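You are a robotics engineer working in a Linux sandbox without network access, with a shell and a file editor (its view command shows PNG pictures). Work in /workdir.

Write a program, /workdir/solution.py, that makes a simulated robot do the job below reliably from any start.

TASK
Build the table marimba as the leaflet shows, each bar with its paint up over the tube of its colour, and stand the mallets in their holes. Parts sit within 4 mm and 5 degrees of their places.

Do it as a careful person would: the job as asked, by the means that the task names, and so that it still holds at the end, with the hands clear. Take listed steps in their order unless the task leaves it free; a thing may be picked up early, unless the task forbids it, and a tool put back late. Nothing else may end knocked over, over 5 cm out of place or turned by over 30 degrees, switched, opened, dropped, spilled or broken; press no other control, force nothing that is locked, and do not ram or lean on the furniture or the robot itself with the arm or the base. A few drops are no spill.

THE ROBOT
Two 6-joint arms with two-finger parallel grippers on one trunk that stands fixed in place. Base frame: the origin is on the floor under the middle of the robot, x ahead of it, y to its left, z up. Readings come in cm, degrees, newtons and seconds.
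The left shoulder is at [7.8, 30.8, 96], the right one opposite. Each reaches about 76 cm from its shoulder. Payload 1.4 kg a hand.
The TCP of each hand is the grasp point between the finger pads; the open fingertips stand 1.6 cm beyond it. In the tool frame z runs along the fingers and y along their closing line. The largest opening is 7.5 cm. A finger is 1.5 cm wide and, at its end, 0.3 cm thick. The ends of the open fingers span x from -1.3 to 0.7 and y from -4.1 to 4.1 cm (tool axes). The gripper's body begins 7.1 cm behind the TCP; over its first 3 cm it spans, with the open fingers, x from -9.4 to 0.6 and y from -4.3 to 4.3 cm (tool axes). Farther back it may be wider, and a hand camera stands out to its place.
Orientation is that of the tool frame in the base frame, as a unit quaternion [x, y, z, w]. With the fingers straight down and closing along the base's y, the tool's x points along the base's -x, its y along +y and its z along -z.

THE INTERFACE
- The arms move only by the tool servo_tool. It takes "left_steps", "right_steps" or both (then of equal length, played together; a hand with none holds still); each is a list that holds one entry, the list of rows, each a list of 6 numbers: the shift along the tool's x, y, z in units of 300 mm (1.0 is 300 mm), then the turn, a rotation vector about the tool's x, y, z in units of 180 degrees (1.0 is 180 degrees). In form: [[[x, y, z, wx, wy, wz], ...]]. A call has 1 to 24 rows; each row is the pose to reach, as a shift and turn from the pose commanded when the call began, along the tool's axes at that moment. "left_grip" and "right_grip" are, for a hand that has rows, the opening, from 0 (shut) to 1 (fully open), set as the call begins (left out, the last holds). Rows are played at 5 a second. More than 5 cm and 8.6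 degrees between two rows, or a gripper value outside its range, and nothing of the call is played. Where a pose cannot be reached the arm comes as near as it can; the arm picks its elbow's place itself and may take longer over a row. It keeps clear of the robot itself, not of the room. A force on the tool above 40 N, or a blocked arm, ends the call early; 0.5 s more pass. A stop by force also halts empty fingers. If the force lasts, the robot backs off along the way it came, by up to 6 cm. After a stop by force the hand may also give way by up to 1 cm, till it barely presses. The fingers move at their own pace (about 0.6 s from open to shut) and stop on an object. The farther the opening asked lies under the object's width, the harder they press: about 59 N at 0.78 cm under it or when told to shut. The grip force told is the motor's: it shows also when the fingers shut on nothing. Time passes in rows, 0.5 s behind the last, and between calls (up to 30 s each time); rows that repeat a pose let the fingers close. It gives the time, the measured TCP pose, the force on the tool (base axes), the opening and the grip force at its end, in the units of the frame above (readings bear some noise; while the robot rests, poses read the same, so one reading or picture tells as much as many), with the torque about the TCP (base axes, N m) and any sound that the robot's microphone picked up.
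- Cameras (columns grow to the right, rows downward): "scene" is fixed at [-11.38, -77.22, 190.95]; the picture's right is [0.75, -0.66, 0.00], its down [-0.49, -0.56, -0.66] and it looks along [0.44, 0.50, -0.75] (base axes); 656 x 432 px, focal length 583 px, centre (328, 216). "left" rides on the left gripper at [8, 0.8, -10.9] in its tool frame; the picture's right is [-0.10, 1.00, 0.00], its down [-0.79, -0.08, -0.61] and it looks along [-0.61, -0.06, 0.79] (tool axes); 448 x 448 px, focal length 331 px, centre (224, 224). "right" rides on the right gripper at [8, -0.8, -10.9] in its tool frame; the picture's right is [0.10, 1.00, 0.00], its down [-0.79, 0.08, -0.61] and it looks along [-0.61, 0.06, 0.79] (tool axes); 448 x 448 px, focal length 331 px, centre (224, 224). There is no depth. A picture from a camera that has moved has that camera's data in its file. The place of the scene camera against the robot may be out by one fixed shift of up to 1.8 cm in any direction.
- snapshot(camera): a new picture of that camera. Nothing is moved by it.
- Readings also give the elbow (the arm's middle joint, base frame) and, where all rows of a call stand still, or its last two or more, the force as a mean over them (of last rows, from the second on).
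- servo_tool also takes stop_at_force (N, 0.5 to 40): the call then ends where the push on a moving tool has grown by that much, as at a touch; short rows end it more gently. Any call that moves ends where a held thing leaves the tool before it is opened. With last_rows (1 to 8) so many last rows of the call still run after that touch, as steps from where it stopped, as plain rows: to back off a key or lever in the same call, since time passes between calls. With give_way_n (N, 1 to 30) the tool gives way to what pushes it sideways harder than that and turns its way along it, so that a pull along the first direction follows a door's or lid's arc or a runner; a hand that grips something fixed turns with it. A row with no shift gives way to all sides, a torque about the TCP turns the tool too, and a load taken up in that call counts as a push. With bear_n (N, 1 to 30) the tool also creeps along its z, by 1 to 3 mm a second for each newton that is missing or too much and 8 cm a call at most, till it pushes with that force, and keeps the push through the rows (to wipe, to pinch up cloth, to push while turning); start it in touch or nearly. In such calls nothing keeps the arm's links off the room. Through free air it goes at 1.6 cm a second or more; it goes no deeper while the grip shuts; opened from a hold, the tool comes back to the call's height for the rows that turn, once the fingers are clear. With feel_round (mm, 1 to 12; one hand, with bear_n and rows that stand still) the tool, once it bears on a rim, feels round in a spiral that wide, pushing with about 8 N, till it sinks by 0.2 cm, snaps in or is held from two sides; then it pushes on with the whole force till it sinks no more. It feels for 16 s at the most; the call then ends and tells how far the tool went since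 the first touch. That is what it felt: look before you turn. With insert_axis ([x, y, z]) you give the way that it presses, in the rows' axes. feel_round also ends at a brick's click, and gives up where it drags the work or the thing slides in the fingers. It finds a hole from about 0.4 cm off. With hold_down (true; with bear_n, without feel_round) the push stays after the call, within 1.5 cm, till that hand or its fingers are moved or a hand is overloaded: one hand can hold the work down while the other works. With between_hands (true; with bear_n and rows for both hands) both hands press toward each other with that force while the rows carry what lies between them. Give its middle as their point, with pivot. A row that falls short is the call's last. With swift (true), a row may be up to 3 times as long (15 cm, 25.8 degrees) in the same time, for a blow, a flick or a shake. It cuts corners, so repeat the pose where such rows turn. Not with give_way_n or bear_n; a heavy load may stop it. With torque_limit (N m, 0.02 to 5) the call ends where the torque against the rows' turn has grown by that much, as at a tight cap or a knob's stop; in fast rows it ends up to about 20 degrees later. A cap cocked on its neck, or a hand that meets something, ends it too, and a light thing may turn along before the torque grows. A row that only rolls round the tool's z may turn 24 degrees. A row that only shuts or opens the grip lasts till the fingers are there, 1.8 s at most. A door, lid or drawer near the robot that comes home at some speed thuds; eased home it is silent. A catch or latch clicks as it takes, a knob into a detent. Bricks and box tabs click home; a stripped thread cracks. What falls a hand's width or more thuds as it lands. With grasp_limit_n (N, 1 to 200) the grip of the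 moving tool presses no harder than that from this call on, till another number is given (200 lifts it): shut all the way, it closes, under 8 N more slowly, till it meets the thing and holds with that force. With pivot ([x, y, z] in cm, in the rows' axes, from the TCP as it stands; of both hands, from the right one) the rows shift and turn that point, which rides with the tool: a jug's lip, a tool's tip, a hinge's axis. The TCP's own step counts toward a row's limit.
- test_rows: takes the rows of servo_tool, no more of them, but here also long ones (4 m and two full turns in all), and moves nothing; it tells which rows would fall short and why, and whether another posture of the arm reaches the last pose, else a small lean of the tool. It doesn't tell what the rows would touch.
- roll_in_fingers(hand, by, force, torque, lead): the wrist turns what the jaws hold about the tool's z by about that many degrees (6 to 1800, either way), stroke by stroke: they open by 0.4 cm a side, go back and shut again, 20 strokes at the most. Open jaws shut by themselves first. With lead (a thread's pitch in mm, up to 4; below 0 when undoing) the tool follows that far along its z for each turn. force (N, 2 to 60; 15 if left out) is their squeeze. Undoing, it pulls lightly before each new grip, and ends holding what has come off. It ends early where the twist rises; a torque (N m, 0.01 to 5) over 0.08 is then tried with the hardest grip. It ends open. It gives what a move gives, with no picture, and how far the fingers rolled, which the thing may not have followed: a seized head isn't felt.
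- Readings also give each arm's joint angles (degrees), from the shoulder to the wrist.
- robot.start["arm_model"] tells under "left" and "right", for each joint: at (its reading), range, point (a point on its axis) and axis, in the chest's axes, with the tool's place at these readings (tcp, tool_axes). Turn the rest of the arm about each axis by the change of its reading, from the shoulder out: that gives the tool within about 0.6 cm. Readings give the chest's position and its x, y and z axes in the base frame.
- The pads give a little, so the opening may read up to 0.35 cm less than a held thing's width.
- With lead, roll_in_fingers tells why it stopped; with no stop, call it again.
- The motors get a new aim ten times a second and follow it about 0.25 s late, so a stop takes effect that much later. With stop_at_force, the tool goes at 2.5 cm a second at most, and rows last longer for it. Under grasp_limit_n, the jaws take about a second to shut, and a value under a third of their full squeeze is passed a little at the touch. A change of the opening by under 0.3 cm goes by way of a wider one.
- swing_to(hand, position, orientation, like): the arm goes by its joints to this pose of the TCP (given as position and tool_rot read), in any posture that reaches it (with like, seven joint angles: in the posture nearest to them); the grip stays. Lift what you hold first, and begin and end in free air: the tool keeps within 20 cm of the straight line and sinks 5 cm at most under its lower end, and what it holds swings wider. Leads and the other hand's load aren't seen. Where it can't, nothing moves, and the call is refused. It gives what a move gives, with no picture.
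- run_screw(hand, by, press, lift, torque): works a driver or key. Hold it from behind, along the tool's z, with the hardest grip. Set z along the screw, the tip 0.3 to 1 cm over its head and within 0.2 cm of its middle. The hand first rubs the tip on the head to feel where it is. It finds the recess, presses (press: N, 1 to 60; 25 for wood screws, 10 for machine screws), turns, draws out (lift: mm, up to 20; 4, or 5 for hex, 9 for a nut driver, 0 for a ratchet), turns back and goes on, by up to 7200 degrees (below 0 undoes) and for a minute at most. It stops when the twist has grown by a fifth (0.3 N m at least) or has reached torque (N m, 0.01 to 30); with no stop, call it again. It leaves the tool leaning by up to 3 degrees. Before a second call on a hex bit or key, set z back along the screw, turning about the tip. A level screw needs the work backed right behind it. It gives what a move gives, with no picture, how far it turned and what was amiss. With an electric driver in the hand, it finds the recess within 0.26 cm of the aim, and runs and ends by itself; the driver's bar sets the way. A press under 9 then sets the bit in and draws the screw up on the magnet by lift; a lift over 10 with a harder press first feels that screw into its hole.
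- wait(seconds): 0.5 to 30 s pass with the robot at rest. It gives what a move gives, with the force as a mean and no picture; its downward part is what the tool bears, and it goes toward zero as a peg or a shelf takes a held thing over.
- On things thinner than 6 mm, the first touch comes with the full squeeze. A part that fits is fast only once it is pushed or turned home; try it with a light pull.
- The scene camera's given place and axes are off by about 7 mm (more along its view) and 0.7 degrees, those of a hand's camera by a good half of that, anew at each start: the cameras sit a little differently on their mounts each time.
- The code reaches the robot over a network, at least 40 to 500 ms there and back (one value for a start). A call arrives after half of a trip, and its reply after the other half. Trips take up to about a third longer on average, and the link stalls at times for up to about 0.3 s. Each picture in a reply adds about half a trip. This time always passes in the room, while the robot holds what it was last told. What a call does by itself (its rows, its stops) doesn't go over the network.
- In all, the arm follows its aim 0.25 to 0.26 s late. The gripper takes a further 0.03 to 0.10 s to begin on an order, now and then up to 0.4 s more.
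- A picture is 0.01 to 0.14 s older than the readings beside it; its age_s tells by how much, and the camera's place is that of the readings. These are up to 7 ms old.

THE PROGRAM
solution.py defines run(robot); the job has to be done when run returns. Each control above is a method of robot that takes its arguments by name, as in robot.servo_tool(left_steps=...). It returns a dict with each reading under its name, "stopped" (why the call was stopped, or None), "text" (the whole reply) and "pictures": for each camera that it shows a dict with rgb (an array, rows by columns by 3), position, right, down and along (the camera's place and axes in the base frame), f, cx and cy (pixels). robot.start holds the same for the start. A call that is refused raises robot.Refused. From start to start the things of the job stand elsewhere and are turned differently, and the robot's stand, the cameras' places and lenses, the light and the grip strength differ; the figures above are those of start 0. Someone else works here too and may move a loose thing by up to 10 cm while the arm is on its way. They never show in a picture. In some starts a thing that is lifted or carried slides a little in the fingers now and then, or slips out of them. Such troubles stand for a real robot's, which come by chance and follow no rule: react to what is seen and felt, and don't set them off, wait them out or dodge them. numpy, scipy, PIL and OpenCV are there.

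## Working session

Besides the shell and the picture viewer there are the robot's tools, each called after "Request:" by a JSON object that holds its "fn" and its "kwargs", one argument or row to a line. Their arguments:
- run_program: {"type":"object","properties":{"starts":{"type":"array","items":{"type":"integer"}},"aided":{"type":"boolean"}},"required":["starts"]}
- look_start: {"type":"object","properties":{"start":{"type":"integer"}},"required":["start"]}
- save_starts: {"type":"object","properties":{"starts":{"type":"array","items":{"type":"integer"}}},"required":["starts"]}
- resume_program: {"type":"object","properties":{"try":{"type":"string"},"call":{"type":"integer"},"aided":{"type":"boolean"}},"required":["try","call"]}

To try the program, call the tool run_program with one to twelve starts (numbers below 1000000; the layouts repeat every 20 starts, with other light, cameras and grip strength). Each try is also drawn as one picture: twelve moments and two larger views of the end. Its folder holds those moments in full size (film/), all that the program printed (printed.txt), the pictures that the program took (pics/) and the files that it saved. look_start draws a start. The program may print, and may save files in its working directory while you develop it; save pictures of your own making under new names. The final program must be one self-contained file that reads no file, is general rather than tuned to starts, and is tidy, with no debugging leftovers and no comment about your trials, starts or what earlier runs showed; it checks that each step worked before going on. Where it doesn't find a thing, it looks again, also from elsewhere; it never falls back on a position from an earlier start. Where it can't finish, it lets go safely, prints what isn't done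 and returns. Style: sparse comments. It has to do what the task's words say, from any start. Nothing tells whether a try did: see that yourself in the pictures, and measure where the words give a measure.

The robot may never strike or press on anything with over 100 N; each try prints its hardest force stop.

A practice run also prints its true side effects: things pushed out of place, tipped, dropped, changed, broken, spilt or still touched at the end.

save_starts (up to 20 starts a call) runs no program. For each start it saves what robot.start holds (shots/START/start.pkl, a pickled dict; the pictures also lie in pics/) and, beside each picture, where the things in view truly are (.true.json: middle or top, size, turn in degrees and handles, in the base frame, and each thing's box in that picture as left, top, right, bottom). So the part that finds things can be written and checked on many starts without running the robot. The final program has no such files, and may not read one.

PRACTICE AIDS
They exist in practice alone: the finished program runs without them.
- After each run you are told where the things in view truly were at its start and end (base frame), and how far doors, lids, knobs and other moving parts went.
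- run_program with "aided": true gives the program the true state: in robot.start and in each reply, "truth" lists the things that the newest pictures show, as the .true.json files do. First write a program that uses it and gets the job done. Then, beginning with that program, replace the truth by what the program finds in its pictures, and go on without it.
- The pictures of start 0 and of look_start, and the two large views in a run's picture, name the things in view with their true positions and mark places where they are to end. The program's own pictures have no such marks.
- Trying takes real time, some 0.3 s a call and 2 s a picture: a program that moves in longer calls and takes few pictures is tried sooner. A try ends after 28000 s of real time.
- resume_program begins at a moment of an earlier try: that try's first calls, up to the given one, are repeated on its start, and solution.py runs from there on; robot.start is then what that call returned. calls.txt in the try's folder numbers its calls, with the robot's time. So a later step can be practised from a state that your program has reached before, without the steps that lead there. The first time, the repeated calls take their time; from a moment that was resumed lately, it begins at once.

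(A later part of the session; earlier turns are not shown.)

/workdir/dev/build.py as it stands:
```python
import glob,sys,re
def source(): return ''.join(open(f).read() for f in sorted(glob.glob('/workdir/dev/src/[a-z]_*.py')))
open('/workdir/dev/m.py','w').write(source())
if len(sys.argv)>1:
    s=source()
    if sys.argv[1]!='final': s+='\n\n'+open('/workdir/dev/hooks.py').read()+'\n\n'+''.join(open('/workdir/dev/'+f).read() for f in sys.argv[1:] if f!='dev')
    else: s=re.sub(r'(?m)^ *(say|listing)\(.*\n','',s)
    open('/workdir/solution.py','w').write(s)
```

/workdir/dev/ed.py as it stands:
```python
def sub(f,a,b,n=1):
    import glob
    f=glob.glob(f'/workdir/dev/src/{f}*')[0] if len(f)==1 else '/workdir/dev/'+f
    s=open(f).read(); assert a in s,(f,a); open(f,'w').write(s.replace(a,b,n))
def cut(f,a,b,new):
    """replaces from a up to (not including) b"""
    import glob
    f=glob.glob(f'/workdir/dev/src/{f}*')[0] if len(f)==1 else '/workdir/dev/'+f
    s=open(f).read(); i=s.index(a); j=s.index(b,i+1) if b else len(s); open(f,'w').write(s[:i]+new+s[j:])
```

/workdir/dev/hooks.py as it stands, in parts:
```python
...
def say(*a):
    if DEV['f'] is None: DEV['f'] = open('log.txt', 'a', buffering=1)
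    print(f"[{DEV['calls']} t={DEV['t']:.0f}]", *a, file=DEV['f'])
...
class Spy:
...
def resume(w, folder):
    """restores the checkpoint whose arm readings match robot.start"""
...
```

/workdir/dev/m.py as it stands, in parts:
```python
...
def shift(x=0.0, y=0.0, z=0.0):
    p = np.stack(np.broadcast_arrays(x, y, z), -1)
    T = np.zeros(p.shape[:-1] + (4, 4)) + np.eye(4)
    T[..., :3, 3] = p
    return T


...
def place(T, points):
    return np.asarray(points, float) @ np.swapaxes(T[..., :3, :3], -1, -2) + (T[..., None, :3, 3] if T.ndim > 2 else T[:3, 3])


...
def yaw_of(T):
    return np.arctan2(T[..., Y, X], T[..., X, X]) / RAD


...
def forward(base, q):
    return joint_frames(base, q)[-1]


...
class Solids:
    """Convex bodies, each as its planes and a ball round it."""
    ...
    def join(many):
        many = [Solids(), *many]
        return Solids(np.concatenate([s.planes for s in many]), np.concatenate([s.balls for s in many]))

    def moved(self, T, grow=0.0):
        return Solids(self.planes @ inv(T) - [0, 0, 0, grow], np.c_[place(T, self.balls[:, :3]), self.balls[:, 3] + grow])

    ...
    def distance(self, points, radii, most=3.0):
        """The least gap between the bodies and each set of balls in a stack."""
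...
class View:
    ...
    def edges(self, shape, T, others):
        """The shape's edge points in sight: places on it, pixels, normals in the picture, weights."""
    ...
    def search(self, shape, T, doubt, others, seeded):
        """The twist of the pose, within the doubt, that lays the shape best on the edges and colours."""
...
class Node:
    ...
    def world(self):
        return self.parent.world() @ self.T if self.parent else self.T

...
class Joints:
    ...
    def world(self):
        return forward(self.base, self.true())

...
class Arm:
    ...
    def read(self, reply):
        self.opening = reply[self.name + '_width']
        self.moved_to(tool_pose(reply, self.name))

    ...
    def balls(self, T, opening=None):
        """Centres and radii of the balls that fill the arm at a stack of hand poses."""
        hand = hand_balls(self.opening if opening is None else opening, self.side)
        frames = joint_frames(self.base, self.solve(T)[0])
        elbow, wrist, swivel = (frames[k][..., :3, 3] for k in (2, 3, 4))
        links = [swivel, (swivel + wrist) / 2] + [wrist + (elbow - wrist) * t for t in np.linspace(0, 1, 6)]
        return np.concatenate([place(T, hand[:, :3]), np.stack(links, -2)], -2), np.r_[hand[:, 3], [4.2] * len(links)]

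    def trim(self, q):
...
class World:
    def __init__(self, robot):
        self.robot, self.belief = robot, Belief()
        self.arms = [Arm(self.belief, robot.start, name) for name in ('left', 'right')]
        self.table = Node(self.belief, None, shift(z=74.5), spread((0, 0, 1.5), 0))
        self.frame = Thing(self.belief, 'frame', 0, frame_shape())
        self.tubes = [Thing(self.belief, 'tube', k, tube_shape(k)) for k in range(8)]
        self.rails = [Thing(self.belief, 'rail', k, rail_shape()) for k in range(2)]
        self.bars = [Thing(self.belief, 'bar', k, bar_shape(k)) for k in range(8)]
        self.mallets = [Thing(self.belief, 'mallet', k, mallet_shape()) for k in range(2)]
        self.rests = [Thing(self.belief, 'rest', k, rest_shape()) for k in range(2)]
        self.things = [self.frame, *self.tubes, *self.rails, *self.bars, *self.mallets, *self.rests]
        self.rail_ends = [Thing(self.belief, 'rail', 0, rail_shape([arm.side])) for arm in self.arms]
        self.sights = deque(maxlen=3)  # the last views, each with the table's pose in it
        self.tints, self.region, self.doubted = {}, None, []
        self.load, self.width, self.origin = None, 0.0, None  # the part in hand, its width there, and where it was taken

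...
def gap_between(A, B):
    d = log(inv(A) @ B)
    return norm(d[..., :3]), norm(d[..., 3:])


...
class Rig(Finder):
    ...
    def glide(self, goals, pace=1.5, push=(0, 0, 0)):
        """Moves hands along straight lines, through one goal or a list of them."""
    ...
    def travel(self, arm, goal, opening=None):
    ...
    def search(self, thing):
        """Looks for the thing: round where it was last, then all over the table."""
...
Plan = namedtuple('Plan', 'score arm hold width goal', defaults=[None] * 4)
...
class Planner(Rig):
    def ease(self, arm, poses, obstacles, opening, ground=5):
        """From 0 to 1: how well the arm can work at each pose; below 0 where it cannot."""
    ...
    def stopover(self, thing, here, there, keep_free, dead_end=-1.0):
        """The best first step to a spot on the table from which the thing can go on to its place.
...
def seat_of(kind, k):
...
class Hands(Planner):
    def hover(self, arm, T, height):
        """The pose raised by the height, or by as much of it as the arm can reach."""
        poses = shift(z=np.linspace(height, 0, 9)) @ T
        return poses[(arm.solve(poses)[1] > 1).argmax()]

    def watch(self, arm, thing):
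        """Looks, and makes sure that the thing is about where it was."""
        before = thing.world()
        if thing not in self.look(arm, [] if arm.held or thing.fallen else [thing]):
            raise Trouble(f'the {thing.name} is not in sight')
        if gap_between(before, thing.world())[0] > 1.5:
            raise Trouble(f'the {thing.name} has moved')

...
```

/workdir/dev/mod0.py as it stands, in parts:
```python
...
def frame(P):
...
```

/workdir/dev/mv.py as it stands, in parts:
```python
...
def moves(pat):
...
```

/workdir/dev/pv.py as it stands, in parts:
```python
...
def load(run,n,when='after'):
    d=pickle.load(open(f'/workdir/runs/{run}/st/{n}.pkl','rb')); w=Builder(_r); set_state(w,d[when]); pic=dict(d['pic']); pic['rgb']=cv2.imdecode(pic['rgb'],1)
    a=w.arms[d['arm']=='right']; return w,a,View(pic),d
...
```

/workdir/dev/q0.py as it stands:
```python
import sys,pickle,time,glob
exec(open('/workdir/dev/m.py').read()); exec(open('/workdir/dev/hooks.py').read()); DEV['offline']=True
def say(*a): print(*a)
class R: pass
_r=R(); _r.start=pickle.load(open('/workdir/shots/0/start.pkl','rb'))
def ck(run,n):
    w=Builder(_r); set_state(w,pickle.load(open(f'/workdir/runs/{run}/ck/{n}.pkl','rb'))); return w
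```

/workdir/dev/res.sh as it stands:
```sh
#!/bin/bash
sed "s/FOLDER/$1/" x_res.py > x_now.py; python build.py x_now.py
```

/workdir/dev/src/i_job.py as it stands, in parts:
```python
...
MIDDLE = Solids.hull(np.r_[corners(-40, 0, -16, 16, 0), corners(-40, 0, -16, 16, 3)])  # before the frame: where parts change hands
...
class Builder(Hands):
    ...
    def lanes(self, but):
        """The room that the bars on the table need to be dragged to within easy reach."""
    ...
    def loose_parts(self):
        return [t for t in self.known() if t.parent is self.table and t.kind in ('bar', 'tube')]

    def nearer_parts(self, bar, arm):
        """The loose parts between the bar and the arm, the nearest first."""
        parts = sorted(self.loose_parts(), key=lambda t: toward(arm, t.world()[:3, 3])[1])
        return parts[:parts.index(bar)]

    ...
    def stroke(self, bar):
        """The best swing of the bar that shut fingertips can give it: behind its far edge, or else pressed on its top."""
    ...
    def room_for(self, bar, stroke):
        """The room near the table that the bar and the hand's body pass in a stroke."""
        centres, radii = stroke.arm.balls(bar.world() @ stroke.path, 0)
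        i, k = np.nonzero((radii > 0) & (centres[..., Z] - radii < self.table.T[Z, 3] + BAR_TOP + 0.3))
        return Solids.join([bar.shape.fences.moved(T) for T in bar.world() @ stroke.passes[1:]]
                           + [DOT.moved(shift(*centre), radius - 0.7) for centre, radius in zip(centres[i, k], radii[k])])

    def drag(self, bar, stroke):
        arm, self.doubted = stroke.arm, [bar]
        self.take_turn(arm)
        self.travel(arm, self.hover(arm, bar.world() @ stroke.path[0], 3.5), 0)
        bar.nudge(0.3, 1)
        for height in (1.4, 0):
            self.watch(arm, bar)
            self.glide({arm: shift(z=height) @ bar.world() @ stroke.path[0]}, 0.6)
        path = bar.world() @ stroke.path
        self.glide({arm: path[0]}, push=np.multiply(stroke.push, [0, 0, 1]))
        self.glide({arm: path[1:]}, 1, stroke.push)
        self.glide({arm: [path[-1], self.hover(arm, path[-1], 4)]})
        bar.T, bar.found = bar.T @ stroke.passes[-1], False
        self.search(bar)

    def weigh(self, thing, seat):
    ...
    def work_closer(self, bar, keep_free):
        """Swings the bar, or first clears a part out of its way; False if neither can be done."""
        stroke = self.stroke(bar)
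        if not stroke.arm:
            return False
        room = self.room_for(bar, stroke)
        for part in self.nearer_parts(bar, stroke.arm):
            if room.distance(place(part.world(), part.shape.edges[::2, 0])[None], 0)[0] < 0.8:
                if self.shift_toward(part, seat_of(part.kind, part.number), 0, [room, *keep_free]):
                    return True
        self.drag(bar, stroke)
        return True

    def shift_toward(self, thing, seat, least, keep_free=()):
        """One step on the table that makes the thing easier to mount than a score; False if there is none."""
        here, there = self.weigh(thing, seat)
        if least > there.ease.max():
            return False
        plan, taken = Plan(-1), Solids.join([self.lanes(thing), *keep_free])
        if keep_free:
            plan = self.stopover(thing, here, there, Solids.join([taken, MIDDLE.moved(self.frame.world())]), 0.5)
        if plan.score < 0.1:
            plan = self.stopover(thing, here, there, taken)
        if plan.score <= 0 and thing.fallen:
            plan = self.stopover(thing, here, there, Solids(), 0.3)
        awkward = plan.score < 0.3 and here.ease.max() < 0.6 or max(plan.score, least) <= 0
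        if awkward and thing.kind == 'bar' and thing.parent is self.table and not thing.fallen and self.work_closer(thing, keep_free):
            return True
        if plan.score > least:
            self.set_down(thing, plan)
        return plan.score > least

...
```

```bash
cd /workdir/runs/029_start135; grep -E "mv |AIR|REAL|Error" log.txt | sed 's/  */ /g' | cut -c1-190; ls pics | tail -8
```

```text
[555 t=1178] mv left n=25 to [77.53 33.17 79.79] err [ 0.4 -0.51 0.29] dq [-0.48 0.6 -1.05 -0.68 0.29 0.34] last [-0.07 1.15 -0.92 -0.43 0.18 -0.32] F [-1. 0. 0.2] w 0.0 
[556 t=1178] AIR (0, 0, 0)
[557 t=1180] mv left n=3 to [77.69 33.28 81.16] err [0.16 0.15 0.91] dq [ 0.2 -1.09 0.87 -0.75 -0.33 0.1 ] last [ 0.14 0.01 -0.95 1.21 -0.13 -0.21] F [-2.2 0.8 -0.2] w 0.0 
[558 t=1182] mv left n=5 to [77.69 33.29 79.76] err [0.15 0.1 0.17] dq [ 0.05 0.08 -0.1 -0.57 0.11 0.1 ] last [-0.03 0.42 -0.17 -0.11 0.05 -0.01] F [-0.5 0.3 0.8] w 0.0 
[559 t=1184] mv left n=2 to [77.67 33.29 79.77] err [-0.29 -0.08 -0.57] dq [ 0.03 -0.07 0.88 -0.03 -0.37 -0.03] last [-0.02 -0.11 0.18 0.23 -0.06 -0.04] F [-0.3 0.8 -0.3] w 0.0 
[560 t=1185] mv left n=2 to [77.14 33.14 79.76] err [0.11 0.06 0.09] dq [ 0.05 0.36 -0.91 0.47 0. 0.29] last [-0.07 -1.25 2.2 -1.35 0.23 0.05] F [ 2.6 0. -0.8] w 0.0 
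[561 t=1187] mv left n=2 to [76.59 32.99 79.76] err [ 0.04 -0.01 -0.1 ] dq [-0.04 0.51 -1.16 1.07 0.16 0.06] last [-0.08 -1.27 2.69 -1.39 0.05 -0.1 ] F [ 3. -0.1 -0.5] w 0.0 
[562 t=1188] mv left n=2 to [75.86 32.8 79.76] err [ 0.05 -0.01 -0.06] dq [-0.06 0.26 -0.44 0.24 0.24 0.07] last [-0.06 -1.49 3.13 -1.86 -0.01 0.03] F [ 2.9 0.4 -1.1] w 0.0 
[563 t=1190] mv left n=3 to [73.99 32.6 79.76] err [ 0.11 0.03 -0.09] dq [ 0.06 0.47 -1.02 0.86 -0.12 0.07] last [-0.02 -1.53 3.15 -1.64 -0.04 0.01] F [ 2.2 0.5 -0.6] w 0.0 
[564 t=1192] mv left n=4 to [72.09 32.7 79.77] err [ 0.01 0.13 -0.1 ] dq [ 0.14 0.16 0.01 -0.25 -0.1 -0.02] last [ 0.03 -0.93 1.94 -1.07 -0. -0.03] F [ 2. -0.7 -0.4] w 0.0 
[565 t=1194] mv left n=3 to [70.22 33.09 79.78] err [ 0.04 0.13 -0.11] dq [ 0.18 0.22 -0.16 -0.09 -0.25 0.03] last [ 0.12 -1.11 2.22 -1.07 -0.1 -0.08] F [ 1.4 0.5 -1.1] w 0.0 
[566 t=1196] mv left n=7 to [77.69 33.28 81.16] err [-0.62 -0. -0.76] dq [-0.01 -1.08 3.15 -0.99 0.11 -0.02] last [-0.02 3.02 -6.53 3.52 0.03 0. ] F [-4.6 0.1 -0.2] w 0.0 
[566 t=1196] AIR (0, 0, -1.3)
[567 t=1198] mv left n=3 to [77.66 33.3 81.17] err [ 0.03 -0.12 -0.19] dq [-0.08 0.51 -0.76 0.47 -0.06 -0.08] last [ 0.01 0.29 -0.88 0.27 -0.03 0.01] F [-2.9 -0.2 1.1] w 0.0 
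[568 t=1200] mv left n=4 to [77.66 33.3 79.77] err [-0.22 -0.04 -0.32] dq [-0.08 -0.3 1.06 -0.35 0.25 -0.02] last [ 0.02 0.25 0.1 -0.39 0.01 0.02] F [ 0.5 -0.7 -0.2] w 0.0 
[569 t=1202] mv left n=2 to [77.66 33.3 79.77] err [-0.74 -0.09 -1.59] dq [-0. 0.64 0.47 1.33 -0.15 0.3 ] last [ 0.04 0.15 -0.53 0.18 -0.13 0.01] F [-2.4 0. 0.9] w 0.0 
[570 t=1203] mv left n=3 to [77.11 33.15 79.77] err [-0.66 0.18 -1.28] dq [0.12 0.5 0.21 1.54 0.21 0.14] last [-0.04 -0.85 1.24 -1.11 0.07 -0.07] F [1.8 0.6 0.1] w 0.0 
[571 t=1205] mv left n=3 to [76.56 33.01 79.77] err [-0.71 0.08 -1.4 ] dq [ 0.13 0.57 0.23 1.66 -0.17 0.03] last [-0.07 -0.73 1.14 -1.09 -0.03 -0.02] F [ 2.5 -0.3 -1.3] w 0.0 
[572 t=1207] mv left n=3 to [75.83 32.81 79.77] err [-0.7 -0. -1.27] dq [ 0.03 0.33 0.64 1.16 -0.01 0.29] last [-0.09 -0.85 1.35 -1.23 0.09 0.02] F [ 2.3 0.4 -0.2] w 0.0 
[573 t=1208] mv left n=3 to [73.95 32.62 79.77] err [-0.56 0.05 -1.21] dq [ 0.05 0.68 -0.2 1.68 0.03 0.05] last [-0.05 -1.53 2.78 -1.89 0.04 -0.06] F [ 2.9 0.7 -1. ] w 0.0 
[574 t=1210] mv left n=3 to [72.06 32.71 79.78] err [-0.58 -0.12 -1.2 ] dq [-0.12 0.63 -0.02 1.51 0.12 0.11] last [ 0.04 -1.4 2.56 -1.8 -0.05 -0.04] F [2.7 0.4 0.2] w 0.0 
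[575 t=1212] mv left n=3 to [70.21 33.1 79.78] err [-0.53 -0.03 -1.11] dq [-0.05 0.65 -0.47 2.17 0.19 0.16] last [ 0.19 -1.23 2.18 -1.57 -0.17 -0.12] F [ 0.9 0.1 -1.3] w 0.0 
[576 t=1215] mv left n=7 to [77.66 33.3 81.17] err [-0.33 -0.12 -0.76] dq [-0.04 -0.2 1.73 -0.94 -0.22 -0.02] last [-0. 2.94 -6.42 3.25 -0.01 -0.01] F [-3.9 1.4 0.9] w 0.0 
[576 t=1215] REAL
[578 t=1218] mv left n=7 to [77.79 33.31 77.63] err [ 0.34 -0.08 0.41] dq [-0.03 0.2 -0.48 -0.86 -0.16 0.14] last [ 0. 0.7 -0.66 -0.06 0.05 -0.04] F [-2.7 -0.3 0.5] w 0.0 
[580 t=1221] mv left n=5 to [77.86 33.3 76.2 ] err [ 0.11 -0. 0.26] dq [-0.04 -0.51 0.98 -1.13 0.15 -0.05] last [ 0.01 0.72 -0.93 0.34 0.03 -0.01] F [-2.9 -1.4 0.9] w 0.0 
[581 t=1222] mv left n=2 to [77.8 33.29 76.22] err [ 0.28 -0.05 0.17] dq [-0.03 0.38 -0.37 -1.04 -0.08 -0.03] last [ 0.02 0. -0.01 0.35 -0.08 0.03] F [-0.8 0.5 2.7] w 0.0 
[583 t=1225] mv left n=2 to [77.31 33.16 76.2 ] err [-0.18 0.06 -0.48] dq [ 0.06 0.84 -1.54 1.86 -0.03 0.17] last [-0.05 -1.67 3.28 -1.1 0.09 0.05] F [3.6 1.2 0.5] w 0.0 
[585 t=1227] mv left n=2 to [76.75 33.01 76.2 ] err [0.19 0.14 0.41] dq [ 0.02 0.2 -1.43 1.24 0.37 0.02] last [-0.1 -1.7 3.42 -2.29 0.06 -0.04] F [3. 0.3 1.4] w 0.0 
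[587 t=1229] mv left n=3 to [76.02 32.82 76.2 ] err [0.16 0.18 0.44] dq [ 0.1 -0.23 -0.25 0.08 0.17 -0.05] last [-0.06 -0.84 2.07 -1.23 -0.07 0.02] F [2. 0.5 0.8] w 0.0 
[589 t=1232] mv left n=4 to [74.14 32.63 76.2 ] err [0.31 0.15 0.5 ] dq [ 0.11 -0.02 -0.8 0.26 0.05 0.05] last [-0.05 -0.96 2.21 -1.17 -0.01 0.03] F [2.4 0.3 0.2] w 0.0 
[591 t=1234] mv left n=4 to [72.23 32.72 76.21] err [0.2 0.03 0.51] dq [ 0.05 -0.35 -0.18 0.09 -0.13 -0.34] last [ 0.01 -0.82 1.97 -1.02 -0.04 -0.03] F [ 2.9 -0.4 -0.3] w 0.0 
646_left.json
646_left.png
648_left.json
648_left.png
650_left.json
650_left.png
652_left.json
652_left.png
```

```bash
cd /workdir/dev; cat > e_.py <<'EOF'
from ed import *
sub('e', """        return np.concatenate([place(T, hand[:, :3]), np.stack(links, -2)], -2), np.r_[hand[:, 3], [4.2] * len(links)]
""", """        motor = place(frames[4], [[6.2, 0, 0]])
        return np.concatenate([place(T, hand[:, :3]), motor, np.stack(links, -2)], -2), np.r_[hand[:, 3], 3.5, [4.2] * len(links)]
""")
sub('i', """        path = bar.world() @ stroke.path
        self.glide({arm: path[0]}, push=np.multiply(stroke.push, [0, 0, 1]))
        self.glide({arm: path[1:]}, 1, stroke.push)
        self.glide({arm: [path[-1], self.hover(arm, path[-1], 4)]})
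        bar.T, bar.found = bar.T @ stroke.passes[-1], False
        self.search(bar)
""", """        before = bar.world()
        path, push = before @ stroke.path, np.subtract(stroke.push, [0, 0, 0.7 * self.missed_strokes])
        self.glide({arm: path[0]}, push=push * [0, 0, 1])
        self.glide({arm: path[1:]}, 0.45, push)  # in a faster stroke the fingertip hops over the bar
        self.glide({arm: [path[-1], self.hover(arm, path[-1], 4)]})
        bar.T, bar.found = bar.T @ stroke.passes[-1], False
        self.search(bar)
        self.missed_strokes = min(self.missed_strokes + 1, 2) if gap_between(before, bar.world())[0] < 0.6 else 0
""")
sub('f', "self.tints, self.region, self.doubted = {}, None, []", "self.tints, self.region, self.doubted, self.missed_strokes = {}, None, [], 0")
sub('i', """    def shift_toward(self, thing, seat, least, keep_free=()):""", """    def clear(self, room, parts, keep_free=()):
        \"\"\"Moves the first of the parts that is in the room and can be moved; False if there is none.\"\"\"
        return any(room.distance(place(part.world(), part.shape.edges[::2, 0])[None], 0)[0] < 0.8
                   and self.shift_toward(part, seat_of(part.kind, part.number), 0, [room, *keep_free]) for part in parts)

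    def shift_toward(self, thing, seat, least, keep_free=()):""")
cut('i', "        if not stroke.arm:\n", "    def clear(", """        if stroke.arm and not self.clear(self.room_for(bar, stroke), self.nearer_parts(bar, stroke.arm), keep_free):
            self.drag(bar, stroke)
        return bool(stroke.arm)

""")
sub('i', """        plan, taken = Plan(-1), Solids.join([self.lanes(thing), *keep_free])
        if keep_free:
            plan = self.stopover(thing, here, there, Solids.join([taken, MIDDLE.moved(self.frame.world())]), 0.5)
        if plan.score < 0.1:
            plan = self.stopover(thing, here, there, taken)
        if plan.score <= 0 and thing.fallen:
            plan = self.stopover(thing, here, there, Solids(), 0.3)
""", """        plan, taken, middle = Plan(-1), Solids.join([self.lanes(thing), *keep_free]), MIDDLE.moved(self.frame.world())
        if keep_free:
            plan = self.stopover(thing, here, there, Solids.join([taken, middle]), 0.5)
        if plan.score < 0.1:
            plan = self.stopover(thing, here, there, taken)
        if plan.score <= 0 and thing.fallen:
            plan = self.stopover(thing, here, there, Solids(), 0.3)
        stuck = max(plan.score, least) <= 0
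        if stuck and not keep_free and here.ease.max() > 0 and self.clear(middle, [t for t in self.loose_parts() if t is not thing]):
            return True
""")
sub('i', "awkward = plan.score < 0.3 and here.ease.max() < 0.6 or max(plan.score, least) <= 0", "awkward = stuck or plan.score < 0.3 and here.ease.max() < 0.6")
EOF
python e_.py; sed -n '/def work_closer/,/def advance/p' src/i_job.py; ./res.sh 028_start135; cat > x_exp.py <<'EOF'

def run(robot):
    spy = Spy(robot); spy.start = dict(robot.wait(seconds=0.5))
    w = Builder(spy); resume(w, '/workdir/runs/028_start135'); bar = w.bars[3]
    try: w.drag(bar, w.stroke(bar)); print(bar.world()[:3, 3], yaw_of(bar.world()))
    except Exception: say(_tb.format_exc()); print(_tb.format_exc()[-200:])
EOF
python build.py x_exp.py
```

```text
    def work_closer(self, bar, keep_free):
        """Swings the bar, or first clears a part out of its way; False if neither can be done."""
        stroke = self.stroke(bar)
        if stroke.arm and not self.clear(self.room_for(bar, stroke), self.nearer_parts(bar, stroke.arm), keep_free):
            self.drag(bar, stroke)
        return bool(stroke.arm)

    def clear(self, room, parts, keep_free=()):
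        """Moves the first of the parts that is in the room and can be moved; False if there is none."""
        return any(room.distance(place(part.world(), part.shape.edges[::2, 0])[None], 0)[0] < 0.8
                   and self.shift_toward(part, seat_of(part.kind, part.number), 0, [room, *keep_free]) for part in parts)

    def shift_toward(self, thing, seat, least, keep_free=()):
        """One step on the table that makes the thing easier to mount than a score; False if there is none."""
        here, there = self.weigh(thing, seat)
        if least > there.ease.max():
            return False
        plan, taken, middle = Plan(-1), Solids.join([self.lanes(thing), *keep_free]), MIDDLE.moved(self.frame.world())
        if keep_free:
            plan = self.stopover(thing, here, there, Solids.join([taken, middle]), 0.5)
        if plan.score < 0.1:
            plan = self.stopover(thing, here, there, taken)
        if plan.score <= 0 and thing.fallen:
            plan = self.stopover(thing, here, there, Solids(), 0.3)
        stuck = max(plan.score, least) <= 0
        if stuck and not keep_free and here.ease.max() > 0 and self.clear(middle, [t for t in self.loose_parts() if t is not thing]):
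            return True
        awkward = stuck or plan.score < 0.3 and here.ease.max() < 0.6
        if awkward and thing.kind == 'bar' and thing.parent is self.table and not thing.fallen and self.work_closer(thing, keep_free):
            return True
        if plan.score > least:
            self.set_down(thing, plan)
        return plan.score > least

    def advance(self, jobs):
```

Request:
{"fn": "resume_program", "kwargs": {
  "try": "028_start135",
  "call": 553
}}

```text
start 135: the program ran to its end; ended at 1207 s after 14 calls; force stops 0; side effects: none; picture: runs/030_start135/film.png
truly, at the start (base frame, cm): marimba frame middle [66.4, 0.2, 80.5], turned -85.0 degrees; pin rail middle [44.4, -0.8, 76.2], turned -86.0 degrees; marimba mallet middle [38.0, 12.4, 76.6], turned 0.0 degrees; pin rail middle [52.3, -3.6, 76.2], turned -92.0 degrees; marimba mallet middle [38.4, -17.7, 76.6], turned -1.0 degrees; red-rimmed bamboo tube middle [44.0, 36.4, 78.2], turned -90.0 degrees; red-tipped marimba bar middle [64.0, 34.7, 74.9], turned -6.0 degrees; orange-rimmed bamboo tube middle [44.0, 25.2, 77.8], turned -90.0 degrees; orange-tipped marimba bar middle [73.9, -33.3, 74.9], turned -27.0 degrees; yellow-rimmed bamboo tube middle [43.9, -38.2, 77.4], turned -90.0 degrees; yellow-tipped marimba bar middle [50.4, 33.8, 74.9], turned 6.0 degrees; green-rimmed bamboo tube middle [47.9, 48.1, 77.2], turned -117.0 degrees; green-tipped marimba bar middle [72.7, 32.8, 74.9], turned 2.0 degrees; teal-rimmed bamboo tube middle [45.4, -26.6, 76.9], turned -92.0 degrees; teal-tipped marimba bar middle [50.8, -39.6, 74.9], turned 6.0 degrees; blue-rimmed bamboo tube middle [37.6, 29.4, 76.6], turned -94.0 degrees
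truly, at the end (base frame, cm): marimba frame middle [66.4, 0.2, 80.5], turned -85.0 degrees; pin rail middle [70.8, 0.6, 87.4], turned -88.0 degrees; marimba mallet middle [38.0, 12.4, 76.6], turned 0.0 degrees; pin rail middle [61.9, -0.2, 87.4], turned -82.0 degrees; marimba mallet middle [38.4, -17.7, 76.6], turned -1.0 degrees; red-tipped marimba bar middle [65.0, 15.6, 88.0], turned -85.0 degrees; orange-tipped marimba bar middle [65.4, 11.1, 88.0], turned -85.0 degrees; yellow-rimmed bamboo tube middle [65.8, 6.8, 82.1], turned -31.0 degrees; yellow-tipped marimba bar middle [65.7, 6.6, 88.0], turned 95.0 degrees; green-rimmed bamboo tube middle [66.2, 2.5, 82.3], turned -163.0 degrees; green-tipped marimba bar middle [77.1, 38.1, 74.9], turned 6.0 degrees; teal-rimmed bamboo tube middle [66.6, -2.0, 82.6], turned -46.0 degrees; teal-tipped marimba bar middle [50.8, -39.6, 74.9], turned 6.0 degrees; blue-rimmed bamboo tube middle [67.0, -6.4, 82.9], turned -134.0 degrees; blue-tipped marimba bar middle [50.9, -22.6, 74.9], turned 104.0 degrees; purple-rimmed bamboo tube middle [67.4, -10.7, 83.1], turned -31.0 degrees
[75.25 39.32 74.5 ] 96.3893844636883
```

```bash
cd /workdir/dev; grep -E "mv " ../runs/030_start135/log.txt | sed 's/  */ /g' | cut -c1-190; cat > x_exp.py <<'EOF'

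def trial(w, bar, push, pace, step):
    s = w.stroke(bar); arm = s.arm; say('TRIAL', push, pace, step)
    w.travel(arm, w.hover(arm, bar.world() @ s.path[0], 3.5), 0)
    for height in (1.4, 0):
        w.watch(arm, bar); w.glide({arm: shift(z=height) @ bar.world() @ s.path[0]}, 0.6)
    before = bar.world(); path = before @ s.path[:4]; push = (0, 0, -push)
    w.glide({arm: path[0]}, push=push)
    if step:
        for T in path[1:]: w.glide({arm: T}, pace, push)
    else: w.glide({arm: path[1:]}, pace, push)
    w.glide({arm: [path[-1], w.hover(arm, path[-1], 4)]})
    bar.found = False; w.search(bar); d = gap_between(before, bar.world()); print(push, pace, step, d)
    return d[0] > 0.8
def run(robot):
    spy = Spy(robot); spy.start = dict(robot.wait(seconds=0.5))
    w = Builder(spy); resume(w, '/workdir/runs/028_start135'); bar = w.bars[3]
    try:
        for v in VARIANTS:
            if trial(w, bar, *v): break
    except Exception: say(_tb.format_exc()); print(_tb.format_exc()[-200:])
VARIANTS = [(1.3, 1, True), (2.5, 1, True), (1.3, 0.5, True)]
EOF
python build.py x_exp.py
```

```text
[555 t=1178] mv left n=25 to [77.53 33.17 79.79] err [ 0.3 -0.46 0.22] dq [-0.44 0.45 -0.82 -0.44 0.27 0.24] last [-0.07 1.15 -0.92 -0.43 0.18 -0.32] F [-2.9 0. 0.4] w 0.0 
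[557 t=1181] mv left n=6 to [77.9 33.12 77.64] err [ 0.03 0.13 -0.14] dq [ 0.19 0.59 -1.05 0.61 -0.39 0.15] last [ 0.05 0.64 -0.7 0.14 -0.05 -0.08] F [ 1.1 0.9 -0.9] w 0.0 
[559 t=1183] mv left n=4 to [78.09 33.27 76.23] err [ 0.17 -0.02 0.51] dq [ 0.03 -0.67 0.79 -0.87 -0.22 0.04] last [ 0.01 0.97 -1.33 0.27 0.07 -0.02] F [-3.9 -0.1 1.7] w 0.0 
[560 t=1185] mv left n=2 to [78.06 33.26 76.24] err [ 0.28 -0. 0.21] dq [-0.02 0.69 -1.28 -0.24 0.05 0.08] last [-0.02 0.14 -0.03 0.28 0.11 -0.01] F [2.9 0.9 2.2] w 0.0 
[563 t=1199] mv left n=54 to [63.61 38.92 76.15] err [-0.28 -0.43 -0.42] dq [-0.15 0.07 0.15 0.76 -0.72 0.31] last [ 0.27 -0.13 0.28 -0.1 -0.22 -0.16] F [ 1.7 -0.2 -1.3] w 0.0 
[564 t=1201] mv left n=6 to [63.38 38.83 80.27] err [0.03 0.2 0.08] dq [ 0.14 0.03 0.21 -0.74 0.18 0.18] last [ 0. -1.3 0.07 1.23 -0. 0. ] F [ 1. 0.3 -1.2] w 0.0 
[565 t=1206] mv left n=18 to [60.05 41.6 83.72] err [-0.09 0.1 -0.42] dq [ 0.12 0.55 -0.18 0.11 -0.1 -0.33] last [ 0.02 0.04 -0.45 0.71 0.22 0.87] F [-2.7 -0.5 -0.3] w 0.0 
```

Request:
{"fn": "resume_program", "kwargs": {
  "try": "028_start135",
  "call": 553
}}

```text
start 135: the program ran to its end; ended at 1198 s after 14 calls; force stops 0; side effects: none; picture: runs/031_start135/film.png
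truly, at the start (base frame, cm): marimba frame middle [66.4, 0.2, 80.5], turned -85.0 degrees; pin rail middle [44.4, -0.8, 76.2], turned -86.0 degrees; marimba mallet middle [38.0, 12.4, 76.6], turned 0.0 degrees; pin rail middle [52.3, -3.6, 76.2], turned -92.0 degrees; marimba mallet middle [38.4, -17.7, 76.6], turned -1.0 degrees; red-rimmed bamboo tube middle [44.0, 36.4, 78.2], turned -90.0 degrees; red-tipped marimba bar middle [64.0, 34.7, 74.9], turned -6.0 degrees; orange-rimmed bamboo tube middle [44.0, 25.2, 77.8], turned -90.0 degrees; orange-tipped marimba bar middle [73.9, -33.3, 74.9], turned -27.0 degrees; yellow-rimmed bamboo tube middle [43.9, -38.2, 77.4], turned -90.0 degrees; yellow-tipped marimba bar middle [50.4, 33.8, 74.9], turned 6.0 degrees; green-rimmed bamboo tube middle [47.9, 48.1, 77.2], turned -117.0 degrees; green-tipped marimba bar middle [72.7, 32.8, 74.9], turned 2.0 degrees; teal-rimmed bamboo tube middle [45.4, -26.6, 76.9], turned -92.0 degrees; teal-tipped marimba bar middle [50.8, -39.6, 74.9], turned 6.0 degrees; blue-rimmed bamboo tube middle [37.6, 29.4, 76.6], turned -94.0 degrees
truly, at the end (base frame, cm): marimba frame middle [66.4, 0.2, 80.5], turned -85.0 degrees; pin rail middle [70.8, 0.6, 87.4], turned -88.0 degrees; marimba mallet middle [38.0, 12.4, 76.6], turned 0.0 degrees; pin rail middle [61.9, -0.2, 87.4], turned -82.0 degrees; marimba mallet middle [38.4, -17.7, 76.6], turned -1.0 degrees; red-tipped marimba bar middle [65.0, 15.6, 88.0], turned -85.0 degrees; orange-tipped marimba bar middle [65.4, 11.1, 88.0], turned -85.0 degrees; yellow-rimmed bamboo tube middle [65.8, 6.8, 82.1], turned -31.0 degrees; yellow-tipped marimba bar middle [65.7, 6.6, 88.0], turned 95.0 degrees; green-rimmed bamboo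 tube middle [66.2, 2.5, 82.3], turned -163.0 degrees; green-tipped marimba bar middle [74.7, 38.3, 74.9], turned -12.0 degrees; teal-rimmed bamboo tube middle [66.6, -2.0, 82.6], turned -46.0 degrees; teal-tipped marimba bar middle [50.8, -39.6, 74.9], turned 6.0 degrees; blue-rimmed bamboo tube middle [67.0, -6.4, 82.9], turned -134.0 degrees; blue-tipped marimba bar middle [50.9, -22.6, 74.9], turned 104.0 degrees; purple-rimmed bamboo tube middle [67.4, -10.7, 83.1], turned -31.0 degrees
(0, 0, -1.3) 1 True (np.float64(2.5813185327904673), np.float64(17.84908629583099))
```

```bash
cd /workdir/dev; grep -E "mv |TRIAL" ../runs/031_start135/log.txt | sed 's/  */ /g' | cut -c1-190; cat > q7.py <<'EOF'
exec(open('/workdir/dev/q0.py').read())
for run in ('030_start135','031_start135'):
    f=open(f'/workdir/runs/{run}/moves.pkl','rb'); R=[]
    while True:
        try: R.append(pickle.load(f)['left'])
        except EOFError: break
    for r in R[2:6 if '031' in run else 5]:
        print(run,r['call'],'q0',r['q0'],'c0',r['c0']); 
        for c in r['c'][:9]: print('      ',c,forward(shift(6,30,96),c)[:3,3])
        print('   q1',r['q1'],forward(shift(6,30,96),r['q1'])[:3,3])
EOF
python q7.py
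```

```text
[553 t=0] TRIAL 1.3 1 True
[555 t=1178] mv left n=25 to [77.53 33.17 79.79] err [ 0.19 -0.49 -0.15] dq [-0.41 0.63 -0.56 -0.59 0.09 0.37] last [-0.07 1.15 -0.92 -0.43 0.18 -0.32] F [-2.6 -0.1 0.5] w 0.0 
[557 t=1181] mv left n=5 to [77.75 33.25 77.64] err [ 0.01 -0.03 -0.18] dq [ 0.03 0.2 0.12 -0.52 -0.2 0.34] last [ 0.06 0.74 -0.84 0.16 -0.04 -0.14] F [-4.2 0.7 -0.2] w 0.0 
[559 t=1183] mv left n=4 to [77.81 33.28 76.22] err [0.12 0.09 0.53] dq [ 0.08 -0.87 1.06 -0.87 -0.06 0.12] last [ 0.02 0.85 -1.1 0.2 0.05 -0.04] F [-3.8 0. 1.3] w 0.0 
[560 t=1185] mv left n=2 to [77.76 33.29 76.24] err [0.36 0.11 0.38] dq [ 0.07 0.32 -0.54 -1.08 0.02 -0.01] last [-0.04 0.21 -0.1 0.26 0.03 -0.06] F [-3.7 0.5 3. ] w 0.0 
[561 t=1187] mv left n=4 to [76.11 32.79 76.17] err [-0.64 0.07 -1.51] dq [ 0.05 1.21 -0.98 2.34 0.11 0.31] last [-0.1 -1.37 2.88 -1.25 0.07 0.05] F [ 3.7 0. -1.4] w 0.0 
[562 t=1189] mv left n=4 to [74.12 32.6 76.21] err [0.31 0.04 0.48] dq [-0.1 -0.03 -0.51 -0.21 0.49 -0.05] last [-0.04 -1.31 2.43 -1.62 -0. -0.05] F [3. 0.1 0.3] w 0.0 
[563 t=1191] mv left n=4 to [72.19 32.71 76.22] err [ 0.4 -0.16 0.42] dq [-0.18 0.17 -0.58 -0.6 0.11 -0.13] last [ 0.06 -0.83 1.92 -0.92 -0.13 -0.01] F [1.8 0. 0.3] w 0.0 
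[564 t=1193] mv left n=6 to [72.16 32.71 80.23] err [-0.05 0. -0.15] dq [ 0.08 0.11 -0.14 0.3 -0.26 0.23] last [ 0. -1.09 0.1 0.99 0. 0. ] F [ 0.2 0.2 -0.5] w 0.0 
[565 t=1197] mv left n=16 to [64.48 38.06 81.83] err [0.15 0.16 0.21] dq [ 0.16 0.02 -0.39 0.07 -0.16 -0.18] last [ 0.09 -0.13 -0.05 0.42 0.18 1.02] F [-0.8 -0.1 -0.8] w 0.0 
030_start135 558 q0 [  1.64  82.89  21.62  14.34 -13.12 -69.31] c0 [  1.75  83.4   21.54  14.41 -13.14 -69.8 ]
       [  1.92  84.58  19.99  14.87 -12.7  -69.63] [79.25 32.83 78.75]
       [  1.92  85.8   18.46  15.05 -12.6  -69.67] [79.36 32.86 78.38]
       [  1.97  87.11  16.73  15.34 -12.51 -69.67] [79.47 32.96 78.  ]
       [  1.97  88.08  15.4   15.61 -12.44 -69.71] [79.54 32.98 77.74]
       [  1.97  88.08  15.4   15.61 -12.44 -69.71] [79.54 32.98 77.74]
   q1 [  1.74  86.51  16.87  14.29 -13.03 -69.35] [79.85 32.5  79.01]
030_start135 559 q0 [  1.74  86.51  16.87  14.29 -13.03 -69.35] c0 [  1.98  87.91  15.64  15.4  -12.49 -69.7 ]
       [  2.02  88.2   16.62  16.57 -12.56 -69.43] [78.84 32.97 76.28]
       [  1.07  88.34  16.58  16.85 -12.45 -69.43] [78.78 31.8  76.05]
       [  1.07  88.34  16.58  16.85 -12.45 -69.43] [78.78 31.8  76.05]
   q1 [  1.33  87.46  15.55  14.61 -12.75 -69.29] [79.93 32.06 78.74]
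030_start135 560 q0 [  1.33  87.46  15.55  14.61 -12.75 -69.29] c0 [  1.07  88.34  16.58  16.85 -12.45 -69.43]
       [  1.    85.3   19.81  13.98 -12.4  -69.37] [79.32 31.74 78.31]
       [  0.94  83.25  24.04  11.92 -12.31 -68.69] [78.9  31.65 78.24]
       [  0.86  81.28  28.13   9.96 -12.26 -68.69] [78.45 31.56 78.2 ]
       [  0.78  79.58  31.67   8.27 -12.2  -68.63] [78.   31.47 78.16]
       [  0.71  78.25  34.43   6.97 -12.15 -68.63] [77.62 31.39 78.13]
       [  0.66  77.4   36.19   6.14 -12.15 -68.58] [77.36 31.33 78.1 ]
       [  0.66  76.63  37.83   5.27 -12.1  -68.58] [77.12 31.34 78.11]
       [  0.66  75.56  40.11   4.06 -12.1  -68.58] [76.78 31.33 78.11]
       [  0.59  74.39  42.59   2.73 -12.06 -68.58] [76.39 31.26 78.11]
   q1 [  9.42  53.99  88.47 -21.78 -20.04 -73.67] [64.62 37.97 77.97]
031_start135 558 q0 [  1.49  82.41  22.84  13.24 -12.94 -69.07] c0 [  1.74  83.2   21.97  14.08 -13.14 -69.72]
       [  1.77  84.04  21.33  13.76 -12.53 -69.39] [79.2  32.68 78.77]
       [  1.83  85.15  20.01  13.9  -12.47 -69.49] [79.29 32.77 78.38]
       [  1.83  86.32  18.54  14.11 -12.4  -69.54] [79.38 32.8  78.  ]
       [  1.88  87.17  17.44  14.31 -12.35 -69.54] [79.44 32.88 77.74]
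       [  1.88  87.17  17.44  14.31 -12.35 -69.54] [79.44 32.88 77.74]
   q1 [  1.68  85.4   19.17  12.99 -12.77 -69.14] [79.7  32.5  79.03]
031_start135 559 q0 [  1.68  85.4   19.17  12.99 -12.77 -69.14] c0 [  1.9   86.96  17.74  14.09 -12.37 -69.52]
       [  1.96  87.17  18.83  15.25 -12.41 -69.28] [78.71 32.94 76.3 ]
       [  0.99  87.37  18.73  15.5  -12.36 -69.34] [78.66 31.71 76.04]
       [  0.99  87.37  18.73  15.5  -12.36 -69.34] [78.66 31.71 76.04]
   q1 [  1.34  86.13  18.43  12.43 -12.7  -69.27] [79.87 32.08 78.92]
031_start135 560 q0 [  1.34  86.13  18.43  12.43 -12.7  -69.27] c0 [  0.99  87.37  18.73  15.5  -12.36 -69.34]
       [  0.96  83.33  24.02  11.27 -12.28 -68.66] [79.03 31.69 78.39]
       [  0.82  80.6   29.69   8.69 -12.19 -68.59] [78.36 31.53 78.28]
       [  0.68  78.34  34.4    6.59 -12.09 -68.52] [77.69 31.37 78.17]
       [  0.58  76.97  37.27   5.33 -12.03 -68.47] [77.23 31.25 78.09]
       [  0.58  76.97  37.27   5.33 -12.03 -68.47] [77.23 31.25 78.09]
   q1 [  0.91  78.63  35.62   6.57 -12.26 -68.72] [77.1  31.6  76.91]
031_start135 561 q0 [  0.91  78.63  35.62   6.57 -12.26 -68.72] c0 [  0.58  76.97  37.27   5.33 -12.03 -68.47]
       [  0.63  76.5   39.46   5.63 -11.91 -68.86] [76.39 31.35 76.93]
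       [  0.54  74.27  43.65   2.94 -11.91 -68.92] [75.92 31.24 77.4 ]
       [  0.49  72.23  47.46   0.46 -11.91 -68.99] [75.45 31.18 77.88]
       [  0.49  70.92  49.89  -1.15 -11.91 -69.03] [75.13 31.18 78.21]
       [  0.49  70.92  49.89  -1.15 -11.91 -69.03] [75.13 31.18 78.21]
   q1 [  0.64  71.36  48.72  -2.46 -11.79 -69.  ] [75.82 31.4  79.03]
```

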